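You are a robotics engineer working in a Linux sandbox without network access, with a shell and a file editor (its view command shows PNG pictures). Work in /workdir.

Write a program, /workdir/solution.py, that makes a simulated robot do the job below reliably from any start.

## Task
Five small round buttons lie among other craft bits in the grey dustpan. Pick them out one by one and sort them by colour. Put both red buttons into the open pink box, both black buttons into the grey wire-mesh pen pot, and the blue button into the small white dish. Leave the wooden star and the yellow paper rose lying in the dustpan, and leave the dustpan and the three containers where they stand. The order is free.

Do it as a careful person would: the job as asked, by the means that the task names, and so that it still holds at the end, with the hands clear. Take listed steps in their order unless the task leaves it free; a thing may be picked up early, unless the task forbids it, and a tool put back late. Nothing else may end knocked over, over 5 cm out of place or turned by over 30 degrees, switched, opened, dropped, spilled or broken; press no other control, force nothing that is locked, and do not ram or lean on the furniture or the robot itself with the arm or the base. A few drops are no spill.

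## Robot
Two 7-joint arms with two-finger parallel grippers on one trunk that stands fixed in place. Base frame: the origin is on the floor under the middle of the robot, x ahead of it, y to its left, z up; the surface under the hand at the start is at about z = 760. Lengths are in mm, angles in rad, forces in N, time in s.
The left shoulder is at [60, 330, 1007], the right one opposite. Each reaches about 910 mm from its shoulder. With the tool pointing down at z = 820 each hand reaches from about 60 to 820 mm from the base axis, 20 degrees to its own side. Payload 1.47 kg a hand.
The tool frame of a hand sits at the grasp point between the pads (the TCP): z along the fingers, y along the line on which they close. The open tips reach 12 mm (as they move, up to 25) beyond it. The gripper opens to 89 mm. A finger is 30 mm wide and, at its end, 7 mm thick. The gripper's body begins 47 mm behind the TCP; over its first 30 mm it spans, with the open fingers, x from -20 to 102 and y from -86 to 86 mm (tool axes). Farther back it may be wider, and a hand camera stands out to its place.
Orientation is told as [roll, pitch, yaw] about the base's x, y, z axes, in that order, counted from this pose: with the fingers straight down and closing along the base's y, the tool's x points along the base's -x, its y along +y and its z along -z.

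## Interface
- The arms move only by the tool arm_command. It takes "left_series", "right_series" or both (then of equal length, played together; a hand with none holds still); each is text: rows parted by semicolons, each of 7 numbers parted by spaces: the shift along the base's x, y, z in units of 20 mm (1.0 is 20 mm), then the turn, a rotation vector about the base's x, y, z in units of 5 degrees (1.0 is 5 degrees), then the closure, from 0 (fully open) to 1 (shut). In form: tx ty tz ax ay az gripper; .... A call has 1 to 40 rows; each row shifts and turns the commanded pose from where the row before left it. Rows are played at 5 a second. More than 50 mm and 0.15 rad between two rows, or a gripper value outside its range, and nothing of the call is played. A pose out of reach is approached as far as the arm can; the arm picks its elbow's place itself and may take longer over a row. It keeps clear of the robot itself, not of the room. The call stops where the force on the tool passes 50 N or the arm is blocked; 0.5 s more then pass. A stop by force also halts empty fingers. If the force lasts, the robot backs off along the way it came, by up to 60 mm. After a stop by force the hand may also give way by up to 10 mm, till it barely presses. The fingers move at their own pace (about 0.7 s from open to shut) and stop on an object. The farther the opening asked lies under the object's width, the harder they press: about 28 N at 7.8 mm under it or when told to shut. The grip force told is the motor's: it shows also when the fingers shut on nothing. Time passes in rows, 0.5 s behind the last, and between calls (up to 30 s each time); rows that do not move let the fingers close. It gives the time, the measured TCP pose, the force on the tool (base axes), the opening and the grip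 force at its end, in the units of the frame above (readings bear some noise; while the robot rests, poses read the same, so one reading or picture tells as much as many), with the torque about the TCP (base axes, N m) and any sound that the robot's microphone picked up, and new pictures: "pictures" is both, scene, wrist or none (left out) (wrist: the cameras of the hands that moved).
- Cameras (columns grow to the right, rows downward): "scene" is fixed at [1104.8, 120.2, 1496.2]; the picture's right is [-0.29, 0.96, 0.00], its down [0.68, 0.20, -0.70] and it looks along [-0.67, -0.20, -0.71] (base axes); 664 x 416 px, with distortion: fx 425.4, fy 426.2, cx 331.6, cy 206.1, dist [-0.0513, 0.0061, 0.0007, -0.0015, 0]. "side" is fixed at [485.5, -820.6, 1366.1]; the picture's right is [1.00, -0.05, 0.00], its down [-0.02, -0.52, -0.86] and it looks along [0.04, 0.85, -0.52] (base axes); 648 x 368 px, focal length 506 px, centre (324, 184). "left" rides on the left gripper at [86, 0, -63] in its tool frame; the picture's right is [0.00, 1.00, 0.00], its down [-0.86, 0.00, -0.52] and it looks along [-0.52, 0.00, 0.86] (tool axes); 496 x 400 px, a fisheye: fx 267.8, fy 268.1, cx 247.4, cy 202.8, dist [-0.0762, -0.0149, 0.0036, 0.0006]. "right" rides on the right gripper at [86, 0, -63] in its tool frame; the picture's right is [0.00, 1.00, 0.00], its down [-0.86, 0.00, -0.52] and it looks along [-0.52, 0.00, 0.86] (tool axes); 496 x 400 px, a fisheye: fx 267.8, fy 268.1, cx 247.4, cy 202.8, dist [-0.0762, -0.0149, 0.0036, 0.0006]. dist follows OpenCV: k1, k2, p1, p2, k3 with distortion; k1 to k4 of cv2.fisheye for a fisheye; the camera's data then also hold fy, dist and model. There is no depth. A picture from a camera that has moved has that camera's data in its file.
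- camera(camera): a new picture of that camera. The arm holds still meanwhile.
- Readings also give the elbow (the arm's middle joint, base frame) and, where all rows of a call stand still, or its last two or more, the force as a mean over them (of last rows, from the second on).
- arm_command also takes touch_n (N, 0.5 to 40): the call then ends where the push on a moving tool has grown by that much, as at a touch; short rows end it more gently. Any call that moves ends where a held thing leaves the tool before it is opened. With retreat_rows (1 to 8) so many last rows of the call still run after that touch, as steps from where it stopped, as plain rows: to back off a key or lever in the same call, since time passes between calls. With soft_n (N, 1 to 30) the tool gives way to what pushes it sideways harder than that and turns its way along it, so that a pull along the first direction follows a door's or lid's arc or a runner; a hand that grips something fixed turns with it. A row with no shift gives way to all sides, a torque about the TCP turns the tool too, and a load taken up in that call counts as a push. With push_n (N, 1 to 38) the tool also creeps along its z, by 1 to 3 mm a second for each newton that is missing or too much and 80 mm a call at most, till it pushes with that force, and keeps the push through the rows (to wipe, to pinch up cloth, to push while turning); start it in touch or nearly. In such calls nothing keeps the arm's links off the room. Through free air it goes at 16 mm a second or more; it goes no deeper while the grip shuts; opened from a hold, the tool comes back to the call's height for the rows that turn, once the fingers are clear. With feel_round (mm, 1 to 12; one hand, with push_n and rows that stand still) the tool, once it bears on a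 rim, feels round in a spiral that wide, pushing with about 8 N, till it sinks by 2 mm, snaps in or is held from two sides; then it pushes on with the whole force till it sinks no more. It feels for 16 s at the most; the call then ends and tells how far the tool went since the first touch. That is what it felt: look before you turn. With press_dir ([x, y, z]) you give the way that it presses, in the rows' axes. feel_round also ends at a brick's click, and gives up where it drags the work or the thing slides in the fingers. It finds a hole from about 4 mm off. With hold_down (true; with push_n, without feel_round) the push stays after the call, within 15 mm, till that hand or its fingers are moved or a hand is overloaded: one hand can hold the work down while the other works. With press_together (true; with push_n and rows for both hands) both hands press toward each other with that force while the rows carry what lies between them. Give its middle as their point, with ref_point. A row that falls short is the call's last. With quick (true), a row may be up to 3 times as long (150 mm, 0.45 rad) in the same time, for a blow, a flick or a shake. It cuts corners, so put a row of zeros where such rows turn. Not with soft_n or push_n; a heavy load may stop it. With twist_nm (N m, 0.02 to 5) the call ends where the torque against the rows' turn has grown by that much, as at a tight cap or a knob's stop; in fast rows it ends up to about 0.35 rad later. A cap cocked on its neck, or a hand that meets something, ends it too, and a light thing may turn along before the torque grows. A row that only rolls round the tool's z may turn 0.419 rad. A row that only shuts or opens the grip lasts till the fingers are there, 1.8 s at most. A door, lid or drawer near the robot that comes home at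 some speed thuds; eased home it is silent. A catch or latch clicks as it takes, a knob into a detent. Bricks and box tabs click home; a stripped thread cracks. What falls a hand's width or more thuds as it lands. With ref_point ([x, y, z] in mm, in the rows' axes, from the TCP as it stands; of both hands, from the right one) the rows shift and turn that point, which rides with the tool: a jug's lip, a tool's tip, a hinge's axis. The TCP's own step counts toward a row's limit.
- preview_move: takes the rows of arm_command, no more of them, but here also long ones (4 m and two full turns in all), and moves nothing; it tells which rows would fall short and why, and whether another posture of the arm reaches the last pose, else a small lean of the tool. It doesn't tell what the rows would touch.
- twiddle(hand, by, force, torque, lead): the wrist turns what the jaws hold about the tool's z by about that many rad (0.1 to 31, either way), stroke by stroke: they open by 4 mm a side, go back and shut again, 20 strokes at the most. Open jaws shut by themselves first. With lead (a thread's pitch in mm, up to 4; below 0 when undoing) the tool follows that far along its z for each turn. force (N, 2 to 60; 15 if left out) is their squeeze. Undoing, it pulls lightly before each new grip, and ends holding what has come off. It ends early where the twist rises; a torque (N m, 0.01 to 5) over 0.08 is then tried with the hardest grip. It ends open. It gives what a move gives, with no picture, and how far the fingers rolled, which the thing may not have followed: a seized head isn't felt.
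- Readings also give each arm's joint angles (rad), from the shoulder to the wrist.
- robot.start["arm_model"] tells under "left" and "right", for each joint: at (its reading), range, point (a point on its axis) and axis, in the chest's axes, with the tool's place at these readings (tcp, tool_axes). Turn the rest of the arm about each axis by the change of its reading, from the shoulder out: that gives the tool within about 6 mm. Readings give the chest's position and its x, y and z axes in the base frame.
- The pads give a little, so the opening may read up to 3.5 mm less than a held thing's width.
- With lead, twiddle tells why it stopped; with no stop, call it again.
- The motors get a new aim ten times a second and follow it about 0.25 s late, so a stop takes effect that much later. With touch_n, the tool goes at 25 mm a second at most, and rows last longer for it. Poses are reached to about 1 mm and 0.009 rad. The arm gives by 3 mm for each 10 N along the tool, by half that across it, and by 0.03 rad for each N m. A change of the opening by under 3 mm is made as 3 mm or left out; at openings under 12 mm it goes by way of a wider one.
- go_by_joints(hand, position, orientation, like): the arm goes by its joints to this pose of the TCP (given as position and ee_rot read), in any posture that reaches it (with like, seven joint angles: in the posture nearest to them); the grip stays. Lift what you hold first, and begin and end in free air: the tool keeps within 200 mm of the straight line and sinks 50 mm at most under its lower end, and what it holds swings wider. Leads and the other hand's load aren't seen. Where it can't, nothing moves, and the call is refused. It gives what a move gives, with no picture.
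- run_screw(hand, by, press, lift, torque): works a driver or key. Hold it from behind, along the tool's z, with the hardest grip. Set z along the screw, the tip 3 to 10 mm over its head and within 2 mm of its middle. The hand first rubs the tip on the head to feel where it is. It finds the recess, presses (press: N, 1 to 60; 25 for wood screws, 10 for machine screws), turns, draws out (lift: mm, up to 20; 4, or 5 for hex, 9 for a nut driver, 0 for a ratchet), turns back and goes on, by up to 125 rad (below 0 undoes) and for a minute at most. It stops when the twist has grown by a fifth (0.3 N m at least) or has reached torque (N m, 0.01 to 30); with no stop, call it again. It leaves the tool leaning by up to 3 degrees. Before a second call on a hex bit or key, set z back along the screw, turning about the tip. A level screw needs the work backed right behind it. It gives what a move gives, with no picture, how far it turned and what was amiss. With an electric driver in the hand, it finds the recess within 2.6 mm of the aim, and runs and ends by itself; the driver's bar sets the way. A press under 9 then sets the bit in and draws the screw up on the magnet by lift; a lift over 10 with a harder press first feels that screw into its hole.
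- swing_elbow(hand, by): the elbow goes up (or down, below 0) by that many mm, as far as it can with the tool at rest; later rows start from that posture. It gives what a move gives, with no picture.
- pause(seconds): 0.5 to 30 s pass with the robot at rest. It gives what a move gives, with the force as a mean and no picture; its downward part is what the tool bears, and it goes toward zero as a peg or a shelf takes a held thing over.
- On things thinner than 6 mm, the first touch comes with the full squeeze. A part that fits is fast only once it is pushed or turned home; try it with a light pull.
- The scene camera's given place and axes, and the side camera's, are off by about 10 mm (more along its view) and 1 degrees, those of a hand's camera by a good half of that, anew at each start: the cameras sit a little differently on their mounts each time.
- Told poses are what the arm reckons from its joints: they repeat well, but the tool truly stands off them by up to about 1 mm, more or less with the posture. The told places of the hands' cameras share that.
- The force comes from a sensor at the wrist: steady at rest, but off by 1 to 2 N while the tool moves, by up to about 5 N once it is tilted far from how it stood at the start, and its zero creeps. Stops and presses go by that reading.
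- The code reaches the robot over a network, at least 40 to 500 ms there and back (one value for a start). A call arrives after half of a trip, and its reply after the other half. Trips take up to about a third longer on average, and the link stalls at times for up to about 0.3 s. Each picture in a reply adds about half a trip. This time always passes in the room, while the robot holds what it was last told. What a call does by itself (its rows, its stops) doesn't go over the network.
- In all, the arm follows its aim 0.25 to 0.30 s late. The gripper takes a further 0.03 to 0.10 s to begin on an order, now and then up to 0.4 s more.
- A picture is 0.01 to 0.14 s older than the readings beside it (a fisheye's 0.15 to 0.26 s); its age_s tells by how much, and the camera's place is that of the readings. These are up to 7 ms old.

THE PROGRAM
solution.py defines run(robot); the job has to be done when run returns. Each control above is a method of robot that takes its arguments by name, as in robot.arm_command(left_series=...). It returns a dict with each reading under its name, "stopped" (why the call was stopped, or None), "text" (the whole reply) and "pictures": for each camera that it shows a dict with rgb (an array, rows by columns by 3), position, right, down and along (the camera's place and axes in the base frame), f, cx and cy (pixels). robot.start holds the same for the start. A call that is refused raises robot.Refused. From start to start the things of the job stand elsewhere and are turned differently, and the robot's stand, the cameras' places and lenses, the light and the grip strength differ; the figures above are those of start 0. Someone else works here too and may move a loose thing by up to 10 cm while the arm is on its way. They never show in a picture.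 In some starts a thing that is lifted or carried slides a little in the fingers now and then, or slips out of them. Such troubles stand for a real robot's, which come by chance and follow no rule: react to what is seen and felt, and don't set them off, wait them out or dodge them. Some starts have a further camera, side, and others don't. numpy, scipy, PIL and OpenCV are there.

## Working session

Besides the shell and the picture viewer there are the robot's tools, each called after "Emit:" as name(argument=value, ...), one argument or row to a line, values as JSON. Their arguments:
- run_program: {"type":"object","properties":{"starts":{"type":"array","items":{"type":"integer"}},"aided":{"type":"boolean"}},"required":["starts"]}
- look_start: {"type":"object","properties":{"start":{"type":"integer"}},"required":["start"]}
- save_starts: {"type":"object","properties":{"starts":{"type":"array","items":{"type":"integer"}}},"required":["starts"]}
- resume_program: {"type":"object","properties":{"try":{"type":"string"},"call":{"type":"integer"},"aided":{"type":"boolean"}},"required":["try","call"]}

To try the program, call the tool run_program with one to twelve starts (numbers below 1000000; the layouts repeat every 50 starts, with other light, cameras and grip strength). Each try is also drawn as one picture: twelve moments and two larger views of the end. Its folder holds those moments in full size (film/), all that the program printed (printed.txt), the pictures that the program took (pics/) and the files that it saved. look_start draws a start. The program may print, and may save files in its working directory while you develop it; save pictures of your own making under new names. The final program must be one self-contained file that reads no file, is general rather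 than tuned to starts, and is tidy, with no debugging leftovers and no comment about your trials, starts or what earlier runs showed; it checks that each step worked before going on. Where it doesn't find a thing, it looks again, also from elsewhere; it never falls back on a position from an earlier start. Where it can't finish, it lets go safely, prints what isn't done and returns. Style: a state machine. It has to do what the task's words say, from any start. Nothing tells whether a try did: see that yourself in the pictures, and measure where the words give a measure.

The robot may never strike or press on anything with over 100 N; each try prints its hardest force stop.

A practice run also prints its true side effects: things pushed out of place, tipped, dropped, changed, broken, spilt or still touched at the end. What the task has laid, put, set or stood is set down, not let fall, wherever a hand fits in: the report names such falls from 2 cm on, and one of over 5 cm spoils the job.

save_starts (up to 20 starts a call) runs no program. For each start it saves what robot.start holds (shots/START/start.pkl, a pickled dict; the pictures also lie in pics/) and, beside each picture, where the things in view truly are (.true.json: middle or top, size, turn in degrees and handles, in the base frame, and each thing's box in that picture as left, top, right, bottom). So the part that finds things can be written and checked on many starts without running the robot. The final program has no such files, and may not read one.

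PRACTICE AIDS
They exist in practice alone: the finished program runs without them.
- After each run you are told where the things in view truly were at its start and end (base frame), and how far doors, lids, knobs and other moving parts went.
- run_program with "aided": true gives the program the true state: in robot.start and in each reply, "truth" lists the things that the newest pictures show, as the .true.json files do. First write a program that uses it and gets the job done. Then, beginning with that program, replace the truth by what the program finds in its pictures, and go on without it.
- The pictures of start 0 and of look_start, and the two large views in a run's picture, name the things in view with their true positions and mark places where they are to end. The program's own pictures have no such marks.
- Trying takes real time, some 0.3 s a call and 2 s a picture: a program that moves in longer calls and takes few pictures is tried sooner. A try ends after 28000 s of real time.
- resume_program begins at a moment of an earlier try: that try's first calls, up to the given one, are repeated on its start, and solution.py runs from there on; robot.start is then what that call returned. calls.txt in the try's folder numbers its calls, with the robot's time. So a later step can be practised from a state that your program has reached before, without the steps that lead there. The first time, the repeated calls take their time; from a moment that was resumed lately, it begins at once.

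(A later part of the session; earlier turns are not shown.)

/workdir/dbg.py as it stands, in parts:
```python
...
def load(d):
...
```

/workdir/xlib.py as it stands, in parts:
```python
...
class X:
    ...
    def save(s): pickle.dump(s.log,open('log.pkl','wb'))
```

Emit:
run_program(
  starts=[1301,1305,1309,1312,1317,1320,1324,1327,1331,1335,1340,1344],
)

```text
start 1301: the program ran to its end; ended at 268 s after 94 calls; force stops 0; side effects: none; picture: runs/021_start1301/film.png
truly, at the start (base frame, mm): button middle [480.0, 72.0, 765.0], turned -90.0 degrees; gift box middle [640.0, 22.0, 780.0], turned -90.0 degrees; button middle [360.0, 72.0, 765.0], turned -90.0 degrees; button middle [360.0, 2.0, 766.0], turned -90.0 degrees; pen pot middle [576.0, -195.0, 809.0], turned -173.0 degrees; button middle [420.0, 12.0, 766.0], turned -90.0 degrees; button middle [480.0, 2.0, 766.0], turned -90.0 degrees; bead dish middle [751.0, -196.0, 775.0], turned -48.0 degrees; dustpan middle [420.0, 80.0, 792.0], turned -90.0 degrees; rolled paper rose middle [420.0, 87.0, 769.0], turned -90.0 degrees; masking tape roll middle [470.0, -350.0, 769.0], turned -90.0 degrees; wooden star middle [520.0, 40.0, 766.0], turned -90.0 degrees
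truly, at the end (base frame, mm): button middle [638.0, 20.0, 764.0], turned -148.0 degrees; gift box middle [640.0, 22.0, 780.0], turned -90.0 degrees; button middle [609.0, -4.0, 764.0], turned -155.0 degrees; button middle [577.0, -193.0, 766.0], turned -91.0 degrees; pen pot middle [577.0, -195.0, 809.0], turned -175.0 degrees; button middle [581.0, -191.0, 769.0], turned -126.0 degrees; button middle [748.0, -196.0, 770.0], turned -12.0 degrees; bead dish middle [751.0, -196.0, 775.0], turned -48.0 degrees; masking tape roll middle [470.0, -350.0, 769.0], turned -90.0 degrees; dustpan middle [419.0, 82.0, 792.0], turned -90.0 degrees; wooden star middle [518.0, 42.0, 766.0], turned -90.0 degrees; cardboard base middle [399.0, 628.0, 765.0], turned 0.0 degrees; rolled paper rose middle [419.0, 90.0, 769.0], turned -90.0 degrees; green paper sheet middle [700.0, -418.0, 762.0], its own corners [[591.0, -273.0, 761.0], [599.0, -568.0, 770.0], [809.0, -561.0, 774.0], [801.0, -267.0, 761.0]], 100% lying open
truly, parts that move: glue gun stand turns from 0 (shut) to 95 (open) degrees: 0.2 at the start, 0.2 to 0.2 on the way, 0.2 at the end; printer print key slides from 0 (shut) to 2 (open) mm: -0 at the start, -0 to -0 on the way, -0 at the end
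a blue button slipped out of the fingers
a black button slipped out of the fingers
all buttons sorted

start 1305: the program ran to its end; ended at 243 s after 85 calls; force stops 0; side effects: button was let fall 3 cm into its place; picture: runs/021_start1305/film.png
truly, at the start (base frame, mm): button middle [529.0, 120.0, 765.0], turned -90.0 degrees; gift box middle [689.0, 70.0, 780.0], turned -90.0 degrees; button middle [409.0, 120.0, 765.0], turned -90.0 degrees; button middle [409.0, 50.0, 766.0], turned -90.0 degrees; pen pot middle [344.0, -202.0, 809.0], turned -64.0 degrees; button middle [469.0, 60.0, 766.0], turned -90.0 degrees; button middle [529.0, 50.0, 766.0], turned -90.0 degrees; bead dish middle [871.0, -96.0, 775.0], turned 117.0 degrees; rolled paper rose middle [469.0, 135.0, 769.0], turned -90.0 degrees; dustpan middle [469.0, 128.0, 792.0], turned -90.0 degrees; wooden star middle [569.0, 88.0, 766.0], turned -90.0 degrees; masking tape roll middle [470.0, -350.0, 769.0], turned -90.0 degrees
truly, at the end (base frame, mm): button middle [682.0, 21.0, 764.0], turned -145.0 degrees; gift box middle [689.0, 70.0, 780.0], turned -90.0 degrees; button middle [689.0, 67.0, 764.0], turned -124.0 degrees; button middle [346.0, -206.0, 766.0], turned -81.0 degrees; pen pot middle [347.0, -203.0, 809.0], turned -63.0 degrees; button middle [338.0, -192.0, 768.0], turned -67.0 degrees; button middle [879.0, -93.0, 770.0], turned -112.0 degrees; bead dish middle [871.0, -96.0, 775.0], turned 117.0 degrees; masking tape roll middle [470.0, -350.0, 769.0], turned -90.0 degrees; cardboard base middle [399.0, 628.0, 765.0], turned 0.0 degrees; dustpan middle [468.0, 130.0, 792.0], turned -90.0 degrees; wooden star middle [568.0, 90.0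, 766.0], turned -90.0 degrees; rolled paper rose middle [468.0, 137.0, 769.0], turned -90.0 degrees; green paper sheet middle [700.0, -418.0, 762.0], its own corners [[591.0, -273.0, 761.0], [599.0, -568.0, 770.0], [809.0, -561.0, 774.0], [801.0, -267.0, 761.0]], 100% lying open
truly, parts that move: printer print key slides from 0 (shut) to 2 (open) mm: -0 at the start, -0 to -0 on the way, -0 at the end; printer power key slides from 0 (shut) to 2 (open) mm: -0 at the start, -0 to -0 on the way, -0 at the end
a blue button slipped out of the fingers
a red button slipped out of the fingers
all buttons sorted

start 1309: the program ran to its end; ended at 229 s after 78 calls; force stops 0; side effects: none; picture: runs/021_start1309/film.png
truly, at the start (base frame, mm): button middle [430.0, 40.0, 765.0], turned -90.0 degrees; gift box middle [590.0, -10.0, 780.0], turned -90.0 degrees; button middle [310.0, 40.0, 765.0], turned -90.0 degrees; button middle [310.0, -30.0, 766.0], turned -90.0 degrees; pen pot middle [294.0, -284.0, 809.0], turned 138.0 degrees; button middle [370.0, -20.0, 766.0], turned -90.0 degrees; button middle [430.0, -30.0, 766.0], turned -90.0 degrees; bead dish middle [751.0, -104.0, 775.0], turned 63.0 degrees; rolled paper rose middle [370.0, 55.0, 769.0], turned -90.0 degrees; dustpan middle [370.0, 48.0, 792.0], turned -90.0 degrees; masking tape roll middle [420.0, -350.0, 769.0], turned -90.0 degrees; wooden star middle [470.0, 8.0, 766.0], turned -90.0 degrees; green paper sheet middle [650.0, -418.0, 762.0], its own corners [[541.0, -273.0, 761.0], [549.0, -568.0, 770.0], [759.0, -561.0, 774.0], [751.0, -267.0, 761.0]], 100% lying open; glue bottle cap middle [825.0, -275.0, 880.0], turned -105.0 degrees
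truly, at the end (base frame, mm): button middle [588.0, -12.0, 764.0], turned -150.0 degrees; gift box middle [590.0, -10.0, 780.0], turned -90.0 degrees; button middle [588.0, -60.0, 764.0], turned -75.0 degrees; button middle [292.0, -284.0, 766.0], turned -126.0 degrees; pen pot middle [294.0, -283.0, 809.0], turned 140.0 degrees; button middle [295.0, -261.0, 766.0], turned 163.0 degrees; button middle [752.0, -103.0, 770.0], turned -111.0 degrees; bead dish middle [751.0, -104.0, 775.0], turned 63.0 degrees; masking tape roll middle [420.0, -350.0, 769.0], turned -90.0 degrees; wooden star middle [466.0, 11.0, 766.0], turned -91.0 degrees; dustpan middle [366.0, 53.0, 792.0], turned -91.0 degrees; cardboard base middle [349.0, 628.0, 765.0], turned 0.0 degrees; rolled paper rose middle [367.0, 60.0, 769.0], turned -91.0 degrees; green paper sheet middle [650.0, -418.0, 762.0], its own corners [[541.0, -273.0, 761.0], [549.0, -568.0, 770.0], [759.0, -561.0, 774.0], [751.0, -267.0, 761.0]], 100% lying open; glue bottle cap middle [825.0, -275.0, 880.0], turned -105.0 degrees
truly, parts that move: printer print key slides from 0 (shut) to 2 (open) mm: -0 at the start, -0 to -0 on the way, -0 at the end; printer power key slides from 0 (shut) to 2 (open) mm: -0 at the start, -0 to -0 on the way, -0 at the end
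all buttons sorted

start 1312: the program ran to its end; ended at 244 s after 84 calls; force stops 0; side effects: none; picture: runs/021_start1312/film.png
truly, at the start (base frame, mm): button middle [430.0, 7.0, 765.0], turned -90.0 degrees; gift box middle [759.0, -127.0, 780.0], turned -96.0 degrees; button middle [310.0, 7.0, 765.0], turned -90.0 degrees; button middle [310.0, -63.0, 766.0], turned -90.0 degrees; pen pot middle [318.0, -263.0, 809.0], turned 49.0 degrees; button middle [370.0, -53.0, 766.0], turned -90.0 degrees; button middle [430.0, -63.0, 766.0], turned -90.0 degrees; bead dish middle [569.0, -152.0, 775.0], turned -69.0 degrees; rolled paper rose middle [370.0, 22.0, 769.0], turned -90.0 degrees; dustpan middle [370.0, 15.0, 792.0], turned -90.0 degrees; wooden star middle [470.0, -25.0, 766.0], turned -90.0 degrees; masking tape roll middle [420.0, -400.0, 769.0], turned -90.0 degrees
truly, at the end (base frame, mm): button middle [756.0, -130.0, 764.0], turned -178.0 degrees; gift box middle [759.0, -127.0, 780.0], turned -96.0 degrees; button middle [731.0, -100.0, 764.0], turned -161.0 degrees; button middle [316.0, -260.0, 766.0], turned -118.0 degrees; pen pot middle [317.0, -262.0, 809.0], turned 50.0 degrees; button middle [316.0, -262.0, 769.0], turned -106.0 degrees; button middle [570.0, -152.0, 770.0], turned -152.0 degrees; bead dish middle [569.0, -152.0, 775.0], turned -69.0 degrees; wooden star middle [465.0, -17.0, 766.0], turned -91.0 degrees; masking tape roll middle [420.0, -400.0, 769.0], turned -90.0 degrees; dustpan middle [365.0, 24.0, 792.0], turned -91.0 degrees; cardboard base middle [349.0, 578.0, 765.0], turned 0.0 degrees; rolled paper rose middle [365.0, 31.0, 769.0], turned -91.0 degrees; glue bottle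 cap middle [825.0, -325.0, 880.0], turned -105.0 degrees
truly, parts that move: printer print key slides from 0 (shut) to 2 (open) mm: -0 at the start, -0 to -0 on the way, -0 at the end; printer power key slides from 0 (shut) to 2 (open) mm: -0 at the start, -0 to -0 on the way, -0 at the end
all buttons sorted

start 1317: the program ran to its end; ended at 272 s after 85 calls; force stops 0; side effects: none; picture: runs/021_start1317/film.png
truly, at the start (base frame, mm): button middle [430.0, 43.0, 765.0], turned -90.0 degrees; gift box middle [618.0, -155.0, 780.0], turned -17.0 degrees; button middle [310.0, 43.0, 765.0], turned -90.0 degrees; button middle [310.0, -27.0, 766.0], turned -90.0 degrees; pen pot middle [281.0, -375.0, 809.0], turned 157.0 degrees; button middle [370.0, -17.0, 766.0], turned -90.0 degrees; button middle [430.0, -27.0, 766.0], turned -90.0 degrees; bead dish middle [804.0, -178.0, 775.0], turned 110.0 degrees; rolled paper rose middle [370.0, 58.0, 769.0], turned -90.0 degrees; masking tape roll middle [420.0, -350.0, 769.0], turned -90.0 degrees; dustpan middle [370.0, 51.0, 792.0], turned -90.0 degrees; wooden star middle [470.0, 11.0, 766.0], turned -90.0 degrees; gift box lid middle [340.0, -550.0, 768.0], turned -90.0 degrees; green paper sheet middle [650.0, -418.0, 762.0], its own corners [[541.0, -273.0, 761.0], [549.0, -568.0, 770.0], [759.0, -561.0, 774.0], [751.0, -267.0, 761.0]], 100% lying open
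truly, at the end (base frame, mm): button middle [619.0, -156.0, 764.0], turned -162.0 degrees; gift box middle [618.0, -155.0, 780.0], turned -17.0 degrees; button middle [603.0, -119.0, 764.0], turned -109.0 degrees; button middle [277.0, -373.0, 769.0], turned -125.0 degrees; pen pot middle [282.0, -376.0, 809.0], turned 156.0 degrees; button middle [285.0, -375.0, 766.0], turned 179.0 degrees; button middle [804.0, -179.0, 770.0], turned -117.0 degrees; bead dish middle [804.0, -178.0, 775.0], turned 110.0 degrees; masking tape roll middle [420.0, -350.0, 769.0], turned -90.0 degrees; wooden star middle [468.0, 14.0, 766.0], turned -90.0 degrees; dustpan middle [368.0, 54.0, 792.0], turned -90.0 degrees; cardboard base middle [349.0, 628.0, 765.0], turned 0.0 degrees; rolled paper rose middle [368.0, 61.0, 769.0], turned -90.0 degrees; green paper sheet middle [650.0, -418.0, 762.0], its own corners [[541.0, -273.0, 761.0], [549.0, -568.0, 770.0], [759.0, -561.0, 774.0], [751.0, -267.0, 761.0]], 100% lying open; glue bottle cap middle [825.0, -275.0, 880.0], turned -105.0 degrees
truly, parts that move: printer print key slides from 0 (shut) to 2 (open) mm: -0 at the start, -0 to -0 on the way, -0 at the end; printer power key slides from 0 (shut) to 2 (open) mm: -0 at the start, -0 to -0 on the way, -0 at the end
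all buttons sorted

start 1320: the program ran to its end; ended at 243 s after 77 calls; force stops 0; side effects: none; picture: runs/021_start1320/film.png
truly, at the start (base frame, mm): button middle [443.0, 170.0, 765.0], turned -90.0 degrees; gift box middle [600.0, 168.0, 780.0], turned -86.0 degrees; button middle [323.0, 170.0, 765.0], turned -90.0 degrees; button middle [323.0, 100.0, 766.0], turned -90.0 degrees; pen pot middle [378.0, -80.0, 809.0], turned -176.0 degrees; button middle [383.0, 110.0, 766.0], turned -90.0 degrees; button middle [443.0, 100.0, 766.0], turned -90.0 degrees; bead dish middle [764.0, -21.0, 775.0], turned 137.0 degrees; rolled paper rose middle [383.0, 185.0, 769.0], turned -90.0 degrees; dustpan middle [383.0, 178.0, 792.0], turned -90.0 degrees; masking tape roll middle [470.0, -300.0, 769.0], turned -90.0 degrees; wooden star middle [483.0, 138.0, 766.0], turned -90.0 degrees
truly, at the end (base frame, mm): button middle [598.0, 166.0, 764.0], turned -161.0 degrees; gift box middle [600.0, 168.0, 780.0], turned -86.0 degrees; button middle [568.0, 189.0, 764.0], turned -152.0 degrees; button middle [378.0, -81.0, 766.0], turned -154.0 degrees; pen pot middle [379.0, -81.0, 809.0], turned -176.0 degrees; button middle [394.0, -86.0, 768.0], turned -108.0 degrees; button middle [762.0, -24.0, 770.0], turned -114.0 degrees; bead dish middle [764.0, -21.0, 775.0], turned 137.0 degrees; masking tape roll middle [470.0, -300.0, 769.0], turned -90.0 degrees; gift box lid middle [390.0, -500.0, 768.0], turned -90.0 degrees; green paper sheet middle [700.0, -368.0, 762.0], its own corners [[591.0, -223.0, 761.0], [599.0, -518.0, 770.0], [809.0, -511.0, 774.0], [801.0, -217.0, 761.0]], 100% lying open; cardboard base middle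 [399.0, 678.0, 765.0], turned 0.0 degrees
all buttons sorted

start 1324: the program ran to its end; ended at 233 s after 78 calls; force stops 0; side effects: none; picture: runs/021_start1324/film.png
truly, at the start (base frame, mm): button middle [508.0, 120.0, 765.0], turned -90.0 degrees; gift box middle [843.0, -2.0, 780.0], turned 165.0 degrees; button middle [388.0, 120.0, 765.0], turned -90.0 degrees; button middle [388.0, 50.0, 766.0], turned -90.0 degrees; pen pot middle [495.0, -133.0, 809.0], turned 163.0 degrees; button middle [448.0, 60.0, 766.0], turned -90.0 degrees; button middle [508.0, 50.0, 766.0], turned -90.0 degrees; bead dish middle [646.0, -111.0, 775.0], turned 75.0 degrees; rolled paper rose middle [448.0, 135.0, 769.0], turned -90.0 degrees; dustpan middle [448.0, 128.0, 792.0], turned -90.0 degrees; masking tape roll middle [470.0, -350.0, 769.0], turned -90.0 degrees; wooden star middle [548.0, 88.0, 766.0], turned -90.0 degrees
truly, at the end (base frame, mm): button middle [820.0, 5.0, 764.0], turned -156.0 degrees; gift box middle [845.0, -2.0, 780.0], turned 165.0 degrees; button middle [835.0, -32.0, 764.0], turned -110.0 degrees; button middle [494.0, -131.0, 766.0], turned -83.0 degrees; pen pot middle [494.0, -132.0, 809.0], turned 162.0 degrees; button middle [486.0, -128.0, 769.0], turned -78.0 degrees; button middle [648.0, -109.0, 770.0], turned -110.0 degrees; bead dish middle [646.0, -111.0, 775.0], turned 75.0 degrees; masking tape roll middle [470.0, -350.0, 769.0], turned -90.0 degrees; cardboard base middle [399.0, 628.0, 765.0], turned 0.0 degrees; dustpan middle [448.0, 130.0, 792.0], turned -91.0 degrees; wooden star middle [547.0, 90.0, 766.0], turned -91.0 degrees; green paper sheet middle [700.0, -418.0, 762.0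], its own corners [[591.0, -273.0, 761.0], [599.0, -568.0, 770.0], [809.0, -561.0, 774.0], [801.0, -267.0, 761.0]], 100% lying open; rolled paper rose middle [448.0, 137.0, 769.0], turned -91.0 degrees
truly, parts that move: printer print key slides from 0 (shut) to 2 (open) mm: -0 at the start, -0 to -0 on the way, -0 at the end; printer power key slides from 0 (shut) to 2 (open) mm: -0 at the start, -0 to -0 on the way, -0 at the end
all buttons sorted

start 1327: the program ran to its end; ended at 295 s after 101 calls; force stops 0; side effects: none; picture: runs/021_start1327/film.png
truly, at the start (base frame, mm): button middle [495.0, 170.0, 765.0], turned -90.0 degrees; gift box middle [654.0, 150.0, 780.0], turned -91.0 degrees; button middle [375.0, 170.0, 765.0], turned -90.0 degrees; button middle [375.0, 100.0, 766.0], turned -90.0 degrees; pen pot middle [395.0, -133.0, 809.0], turned -37.0 degrees; button middle [435.0, 110.0, 766.0], turned -90.0 degrees; button middle [495.0, 100.0, 766.0], turned -90.0 degrees; bead dish middle [851.0, -9.0, 775.0], turned -99.0 degrees; rolled paper rose middle [435.0, 185.0, 769.0], turned -90.0 degrees; dustpan middle [435.0, 178.0, 792.0], turned -90.0 degrees; wooden star middle [535.0, 138.0, 766.0], turned -90.0 degrees; masking tape roll middle [420.0, -300.0, 769.0], turned -90.0 degrees
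truly, at the end (base frame, mm): button middle [652.0, 150.0, 764.0], turned -64.0 degrees; gift box middle [654.0, 150.0, 780.0], turned -91.0 degrees; button middle [652.0, 98.0, 764.0], turned -96.0 degrees; button middle [394.0, -131.0, 766.0], turned -146.0 degrees; pen pot middle [395.0, -132.0, 809.0], turned -38.0 degrees; button middle [394.0, -131.0, 769.0], turned -144.0 degrees; button middle [849.0, -10.0, 770.0], turned -159.0 degrees; bead dish middle [851.0, -9.0, 775.0], turned -99.0 degrees; masking tape roll middle [420.0, -300.0, 769.0], turned -90.0 degrees; green paper sheet middle [650.0, -368.0, 762.0], its own corners [[541.0, -223.0, 761.0], [549.0, -518.0, 770.0], [759.0, -511.0, 774.0], [751.0, -217.0, 761.0]], 100% lying open; glue bottle cap middle [825.0, -225.0, 880.0], turned -105.0 degrees; cardboard base middle [349.0, 678.0, 765.0], turned 0.0 degrees; gift box lid middle [340.0, -500.0, 768.0], turned -90.0 degrees
truly, parts that move: printer print key slides from 0 (shut) to 2 (open) mm: -0 at the start, -0 to -0 on the way, -0 at the end; printer power key slides from 0 (shut) to 2 (open) mm: -0 at the start, -0 to -0 on the way, -0 at the end
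a blue button slipped out of the fingers
a black button slipped out of the fingers
a red button slipped out of the fingers
all buttons sorted

start 1331: the program ran to its end; ended at 240 s after 78 calls; force stops 0; side effects: none; picture: runs/021_start1331/film.png
truly, at the start (base frame, mm): button middle [434.0, 70.0, 765.0], turned -90.0 degrees; gift box middle [594.0, 20.0, 780.0], turned -90.0 degrees; button middle [314.0, 70.0, 765.0], turned -90.0 degrees; button middle [314.0, 0.0, 766.0], turned -90.0 degrees; pen pot middle [417.0, -261.0, 809.0], turned 120.0 degrees; button middle [374.0, 10.0, 766.0], turned -90.0 degrees; button middle [434.0, 0.0, 766.0], turned -90.0 degrees; bead dish middle [565.0, -159.0, 775.0], turned -86.0 degrees; rolled paper rose middle [374.0, 85.0, 769.0], turned -90.0 degrees; dustpan middle [374.0, 78.0, 792.0], turned -90.0 degrees; wooden star middle [474.0, 38.0, 766.0], turned -90.0 degrees; masking tape roll middle [470.0, -400.0, 769.0], turned -90.0 degrees
truly, at the end (base frame, mm): button middle [594.0, 19.0, 764.0], turned -148.0 degrees; gift box middle [594.0, 20.0, 780.0], turned -90.0 degrees; button middle [564.0, -5.0, 764.0], turned -160.0 degrees; button middle [415.0, -260.0, 766.0], turned -105.0 degrees; pen pot middle [416.0, -260.0, 809.0], turned 119.0 degrees; button middle [413.0, -251.0, 769.0], turned -94.0 degrees; button middle [566.0, -159.0, 770.0], turned -112.0 degrees; bead dish middle [565.0, -159.0, 775.0], turned -86.0 degrees; masking tape roll middle [470.0, -400.0, 769.0], turned -90.0 degrees; wooden star middle [472.0, 40.0, 766.0], turned -90.0 degrees; dustpan middle [372.0, 80.0, 792.0], turned -90.0 degrees; cardboard base middle [399.0, 578.0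, 765.0], turned 0.0 degrees; rolled paper rose middle [372.0, 87.0, 769.0], turned -90.0 degrees
truly, parts that move: printer print key slides from 0 (shut) to 2 (open) mm: -0 at the start, -0 to -0 on the way, -0 at the end
all buttons sorted

start 1335: the program ran to its end; ended at 267 s after 94 calls; force stops 0; side effects: none; picture: runs/021_start1335/film.png
truly, at the start (base frame, mm): button middle [480.0, 32.0, 765.0], turned -90.0 degrees; gift box middle [640.0, -18.0, 780.0], turned -90.0 degrees; button middle [360.0, 32.0, 765.0], turned -90.0 degrees; button middle [360.0, -38.0, 766.0], turned -90.0 degrees; pen pot middle [468.0, -273.0, 809.0], turned 135.0 degrees; button middle [420.0, -28.0, 766.0], turned -90.0 degrees; button middle [480.0, -38.0, 766.0], turned -90.0 degrees; bead dish middle [833.0, -221.0, 775.0], turned -54.0 degrees; rolled paper rose middle [420.0, 47.0, 769.0], turned -90.0 degrees; dustpan middle [420.0, 40.0, 792.0], turned -90.0 degrees; wooden star middle [520.0, 0.0, 766.0], turned -90.0 degrees; masking tape roll middle [470.0, -400.0, 769.0], turned -90.0 degrees
truly, at the end (base frame, mm): button middle [639.0, -20.0, 764.0], turned -150.0 degrees; gift box middle [640.0, -18.0, 780.0], turned -90.0 degrees; button middle [640.0, -68.0, 764.0], turned -35.0 degrees; button middle [467.0, -271.0, 766.0], turned -108.0 degrees; pen pot middle [468.0, -272.0, 809.0], turned 136.0 degrees; button middle [461.0, -273.0, 769.0], turned -179.0 degrees; button middle [830.0, -222.0, 770.0], turned -120.0 degrees; bead dish middle [833.0, -221.0, 775.0], turned -54.0 degrees; masking tape roll middle [470.0, -400.0, 769.0], turned -90.0 degrees; dustpan middle [418.0, 43.0, 792.0], turned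 -91.0 degrees; wooden star middle [518.0, 2.0, 766.0], turned -91.0 degrees; rolled paper rose middle [419.0, 51.0, 769.0], turned -91.0 degrees; cardboard base middle [399.0, 578.0, 765.0], turned 0.0 degrees
truly, parts that move: printer print key slides from 0 (shut) to 2 (open) mm: -0 at the start, -0 to -0 on the way, -0 at the end
a black button slipped out of the fingers
a red button slipped out of the fingers
all buttons sorted

start 1340: the program ran to its end; ended at 253 s after 85 calls; force stops 0; side effects: none; picture: runs/021_start1340/film.png
truly, at the start (base frame, mm): button middle [480.0, 84.0, 765.0], turned -90.0 degrees; gift box middle [640.0, 34.0, 780.0], turned -90.0 degrees; button middle [360.0, 84.0, 765.0], turned -90.0 degrees; button middle [360.0, 14.0, 766.0], turned -90.0 degrees; pen pot middle [618.0, -148.0, 809.0], turned -14.0 degrees; button middle [420.0, 24.0, 766.0], turned -90.0 degrees; button middle [480.0, 14.0, 766.0], turned -90.0 degrees; bead dish middle [788.0, -120.0, 775.0], turned 99.0 degrees; rolled paper rose middle [420.0, 99.0, 769.0], turned -90.0 degrees; dustpan middle [420.0, 92.0, 792.0], turned -90.0 degrees; wooden star middle [520.0, 52.0, 766.0], turned -90.0 degrees; masking tape roll middle [470.0, -350.0, 769.0], turned -90.0 degrees
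truly, at the end (base frame, mm): button middle [639.0, 30.0, 764.0], turned -163.0 degrees; gift box middle [640.0, 34.0, 780.0], turned -90.0 degrees; button middle [611.0, 57.0, 764.0], turned -153.0 degrees; button middle [618.0, -150.0, 766.0], turned -118.0 degrees; pen pot middle [618.0, -149.0, 809.0], turned -14.0 degrees; button middle [626.0, -154.0, 769.0], turned -101.0 degrees; button middle [790.0, -120.0, 770.0], turned -137.0 degrees; bead dish middle [788.0, -120.0, 775.0], turned 99.0 degrees; masking tape roll middle [470.0, -350.0, 769.0], turned -90.0 degrees; dustpan middle [419.0, 94.0, 792.0], turned -90.0 degrees; wooden star middle [519.0, 54.0, 766.0], turned -90.0 degrees; cardboard base middle [399.0, 628.0, 765.0], turned 0.0 degrees; rolled paper rose middle [419.0, 101.0, 769.0], turned -90.0 degrees; green paper sheet middle [700.0, -418.0, 762.0], its own corners [[591.0, -273.0, 761.0], [599.0, -568.0, 770.0], [809.0, -561.0, 774.0], [801.0, -267.0, 761.0]], 100% lying open
truly, parts that move: printer print key slides from 0 (shut) to 2 (open) mm: -0 at the start, -0 to -0 on the way, -0 at the end
all buttons sorted

start 1344: the program ran to its end; ended at 216 s after 78 calls; force stops 0; side effects: none; picture: runs/021_start1344/film.png
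truly, at the start (base frame, mm): button middle [437.0, 170.0, 765.0], turned -90.0 degrees; gift box middle [597.0, 120.0, 780.0], turned -90.0 degrees; button middle [317.0, 170.0, 765.0], turned -90.0 degrees; button middle [317.0, 100.0, 766.0], turned -90.0 degrees; pen pot middle [429.0, -187.0, 809.0], turned -153.0 degrees; button middle [377.0, 110.0, 766.0], turned -90.0 degrees; button middle [437.0, 100.0, 766.0], turned -90.0 degrees; bead dish middle [596.0, -101.0, 775.0], turned 98.0 degrees; rolled paper rose middle [377.0, 185.0, 769.0], turned -90.0 degrees; dustpan middle [377.0, 178.0, 792.0], turned -90.0 degrees; wooden star middle [477.0, 138.0, 766.0], turned -90.0 degrees; masking tape roll middle [470.0, -300.0, 769.0], turned -90.0 degrees
truly, at the end (base frame, mm): button middle [597.0, 119.0, 764.0], turned -164.0 degrees; gift box middle [597.0, 120.0, 780.0], turned -90.0 degrees; button middle [567.0, 144.0, 764.0], turned -141.0 degrees; button middle [409.0, -93.0, 766.0], turned -157.0 degrees; pen pot middle [409.0, -94.0, 809.0], turned -150.0 degrees; button middle [411.0, -70.0, 766.0], turned -150.0 degrees; button middle [597.0, -100.0, 770.0], turned -115.0 degrees; bead dish middle [596.0, -101.0, 775.0], turned 98.0 degrees; masking tape roll middle [470.0, -300.0, 769.0], turned -90.0 degrees; gift box lid middle [390.0, -500.0, 768.0], turned -90.0 degrees; green paper sheet middle [700.0, -368.0, 762.0], its own corners [[591.0, -223.0, 761.0], [599.0, -518.0, 770.0], [809.0, -511.0, 774.0], [801.0, -217.0, 761.0]], 100% lying open; cardboard base middle [399.0, 678.0, 765.0], turned 0.0 degrees
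all buttons sorted
```

View /workdir/runs/021_start1344/film.png

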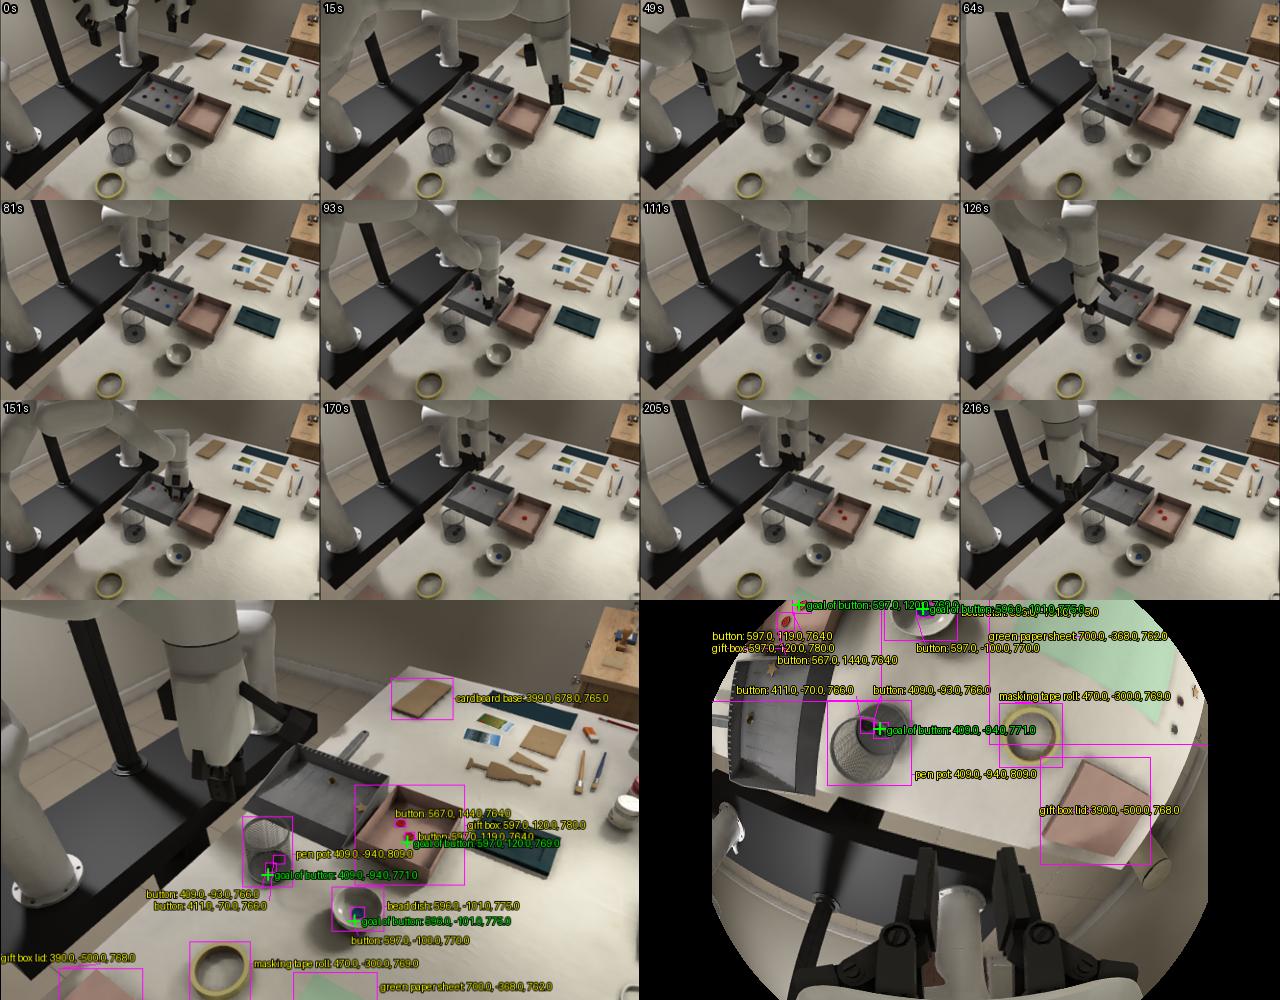

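View /workdir/runs/021_start1327/film.png

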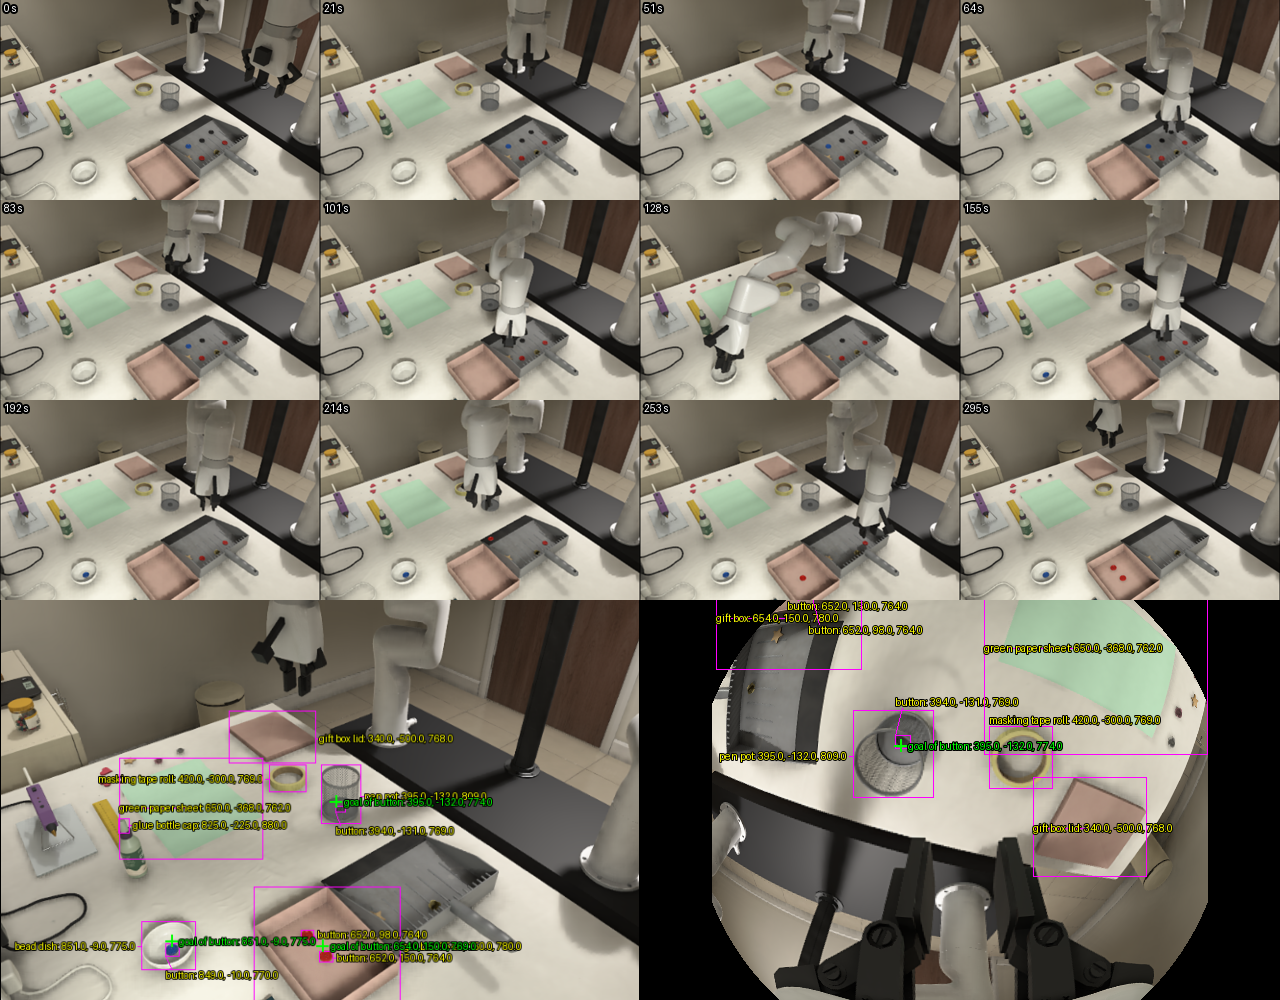

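View /workdir/runs/021_start1320/film.png

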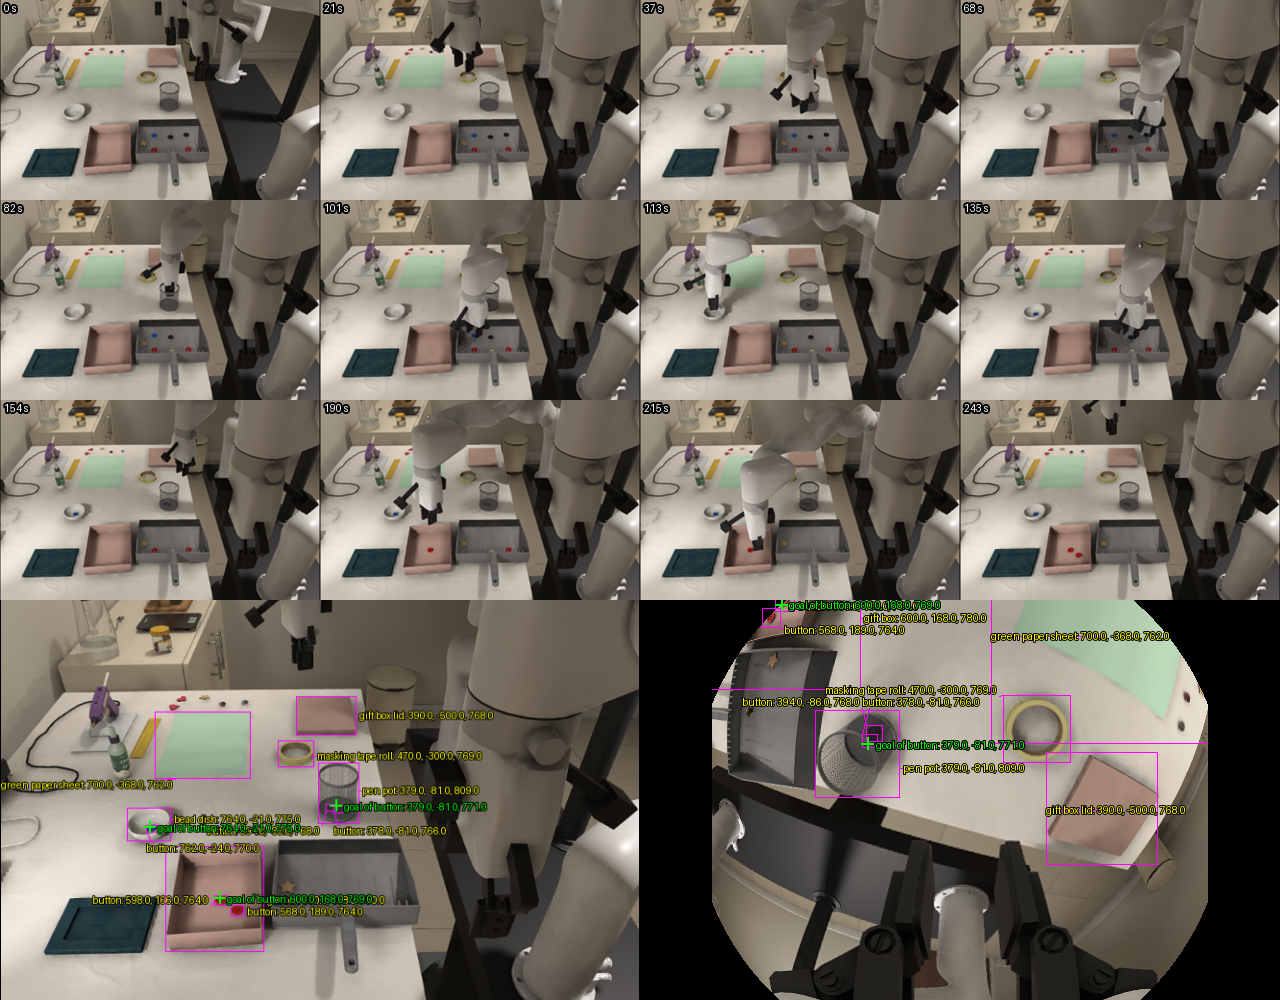

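View /workdir/runs/021_start1305/film.png

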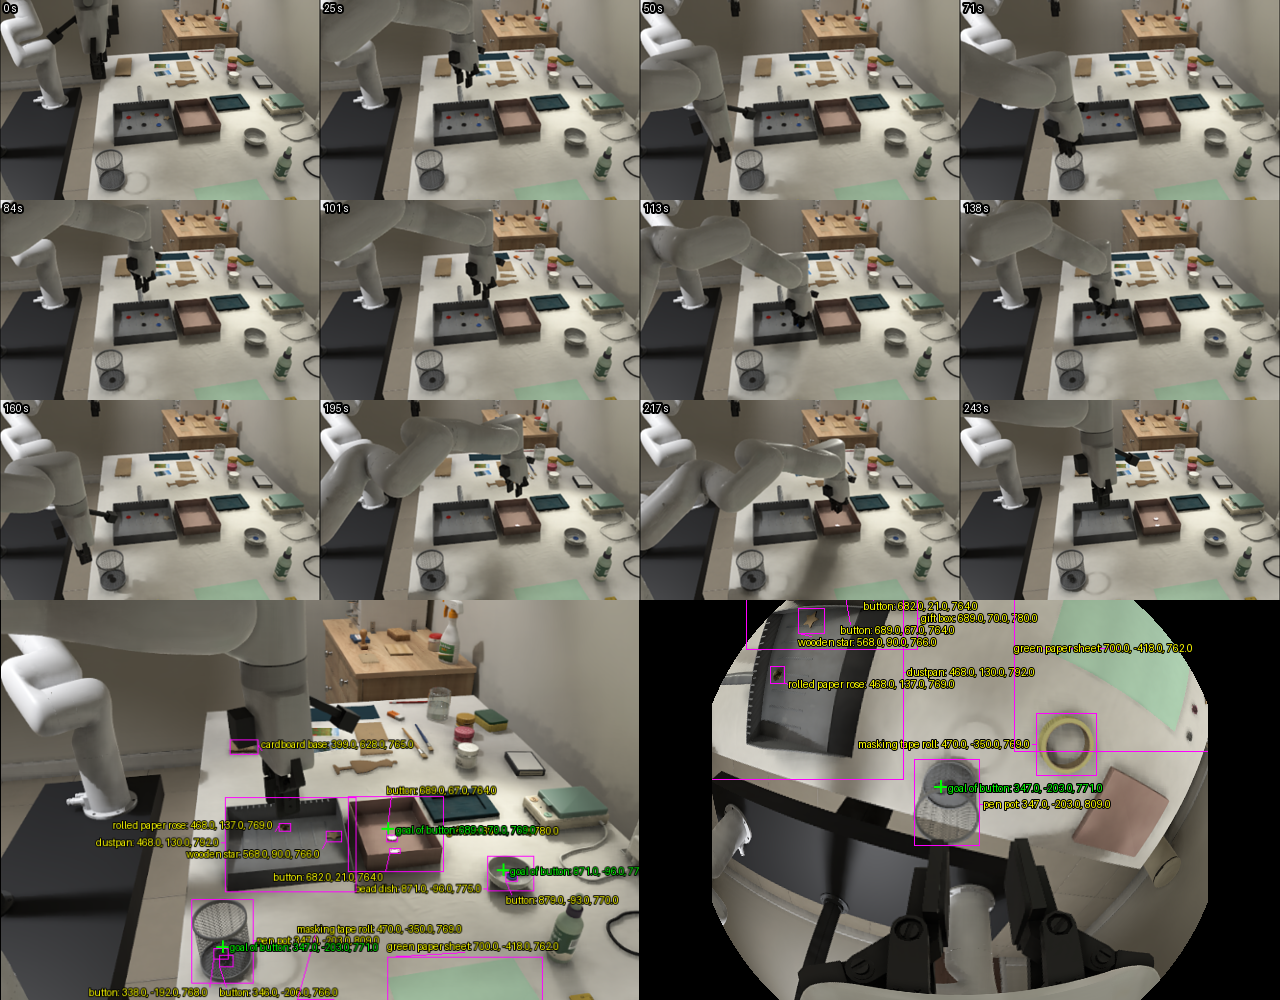

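```bash
cd /workdir && ls runs/021_start1344 runs/021_start1344/film runs/021_start1344/pics | head -120; cut -c1-220 runs/021_start1344/calls.txt | head -50
```

```text
runs/021_start1344:
calls.txt
film
film.png
pics
printed.txt
solution.py

runs/021_start1344/film:
00_0s.png
01_15s.png
02_49s.png
03_64s.png
04_81s.png
05_93s.png
06_111s.png
07_126s.png
08_151s.png
09_170s.png
10_205s.png
11_216s.png

runs/021_start1344/pics:
000_left.json
000_left.png
000_right.json
000_right.png
000_scene.json
000_scene.png
000_side.json
000_side.png
003_right.json
003_right.png
005_right.json
005_right.png
006_right.json
006_right.png
007_right.json
007_right.png
009_right.json
009_right.png
010_right.json
010_right.png
012_right.json
012_right.png
013_right.json
013_right.png
015_right.json
015_right.png
016_right.json
016_right.png
018_right.json
018_right.png
020_right.json
020_right.png
027_right.json
027_right.png
033_right.json
033_right.png
034_right.json
034_right.png
037_right.json
037_right.png
044_right.json
044_right.png
050_right.json
050_right.png
051_right.json
051_right.png
054_right.json
054_right.png
060_right.json
060_right.png
066_right.json
066_right.png
067_right.json
067_right.png
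070_right.json
070_right.png
076_right.json
076_right.png
081_right.json
081_right.png
082_right.json
082_right.png
084_right.json
084_right.png
086_right.json
086_right.png
092_right.json
092_right.png
097_right.json
097_right.png
098_right.json
098_right.png
100_right.json
100_right.png
101_right.json
101_right.png
102_right.json
102_right.png
1 2.0 s arm_command
2 3.3 s arm_command
3 8.5 s arm_command
4 10.7 s arm_command
5 13.3 s arm_command
6 15.3 s arm_command
7 18.1 s arm_command
8 24.6 s arm_command
9 28.2 s arm_command
10 31.9 s arm_command
11 35.1 s arm_command
12 49.4 s arm_command
13 52.4 s arm_command
14 54.3 s arm_command
15 58.3 s arm_command
16 60.7 s arm_command
17 62.9 s arm_command
18 64.0 s arm_command
19 65.2 s arm_command
20 69.6 s arm_command
21 72.9 s arm_command
22 74.7 s arm_command
23 75.8 s arm_command
24 78.4 s arm_command
25 81.0 s arm_command
26 83.1 s arm_command
27 87.0 s arm_command
28 89.4 s arm_command
29 91.8 s arm_command
30 93.0 s arm_command
31 94.2 s arm_command
32 99.1 s arm_command
33 101.1 s arm_command
34 103.1 s arm_command
35 104.5 s arm_command
36 106.7 s arm_command
37 109.5 s arm_command
38 111.4 s arm_command
39 115.3 s arm_command
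40 117.7 s arm_command
41 120.0 s arm_command
42 121.1 s arm_command
43 122.3 s arm_command
44 126.5 s arm_command
45 129.7 s arm_command
46 131.7 s arm_command
47 133.3 s arm_command
48 135.8 s arm_command
49 138.5 s arm_command
50 141.8 s arm_command
```

```bash
cd /workdir && python - <<'E'
import json,glob,numpy as np
from PIL import Image,ImageDraw
d='runs/021_start1344/pics/'
fs=sorted(glob.glob(d+'*_right.png'))[:12]
W,H=496,400
s=Image.new('RGB',(W*4*2//3,H*3*2//3))
for i,f in enumerate(fs):
    j=json.load(open(f[:-4]+'.json'))
    p=j.get('position')
    print(f[-13:],np.round(p))
    im=Image.open(f).convert('RGB').resize((W*2//3,H*2//3))
    ImageDraw.Draw(im).text((4,4),f[-13:-4]+' '+str(np.round(p)),fill=(255,255,0))
    s.paste(im,((i%4)*(W*2//3),(i//4)*(H*2//3)))
s.save('/tmp/chk1344.png')
E
cat runs/021_start1344/printed.txt; grep -h -c slipped runs/021_start*/printed.txt | tr '\n' ' '; echo; grep -h -c slipped runs/020_start*/printed.txt | tr '\n' ' '; for d in runs/020_* runs/021_*; do cmp -s $d/solution.py solution.py || echo differs $d; done
```

```text
000_right.png [ 288. -113. 1219.]
003_right.png [ 414. -127. 1147.]
005_right.png [ 486. -380. 1148.]
006_right.png [ 684. -178. 1147.]
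007_right.png [ 774.  -50. 1169.]
009_right.png [ 528.  174. 1148.]
010_right.png [ 428.  183. 1037.]
012_right.png [284. 171. 977.]
013_right.png [475. 148. 978.]
015_right.png [447.  82. 983.]
016_right.png [ 443. -182.  998.]
018_right.png [ 430.  183. 1013.]
all buttons sorted
2 2 0 0 0 0 0 3 0 2 0 0 
0 0 0 0 0 0 1 0 0 2 0 0 
```

View /tmp/chk1344.png

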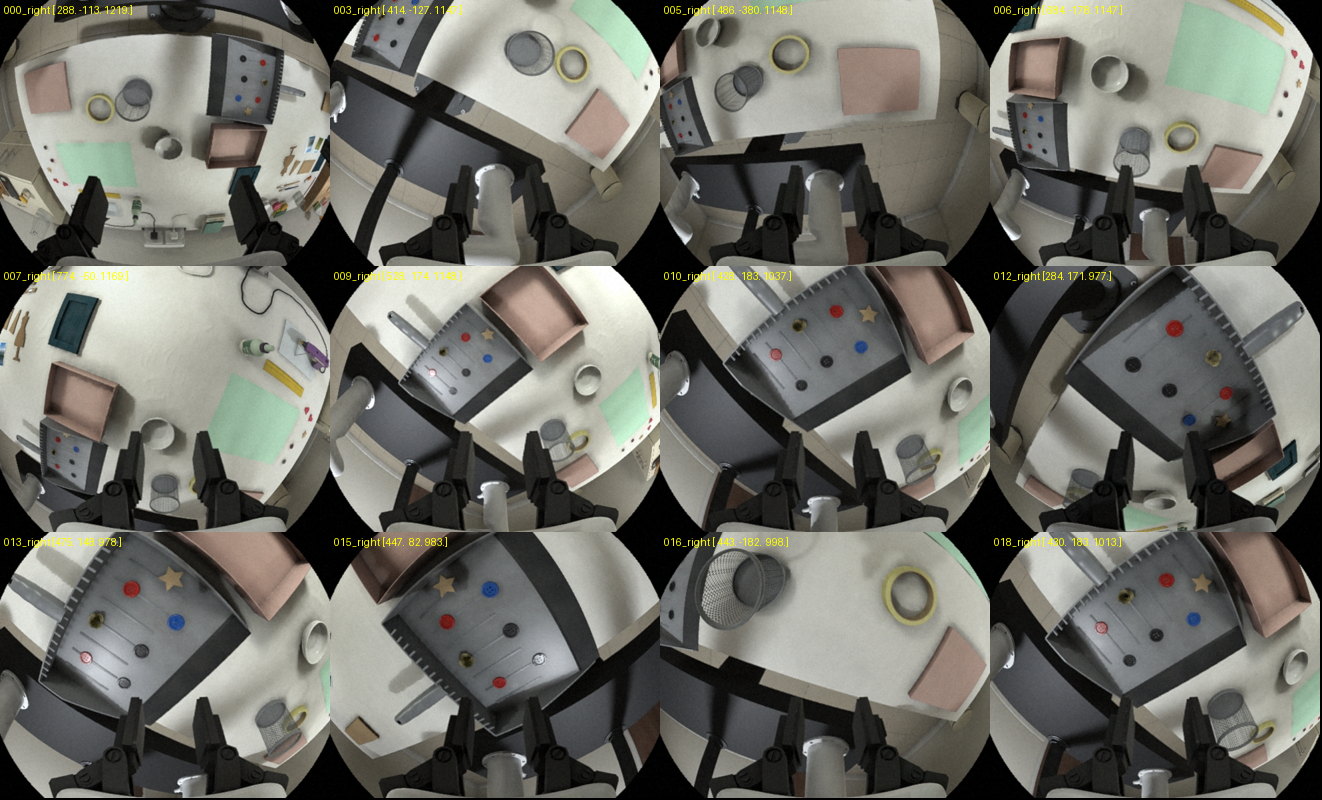

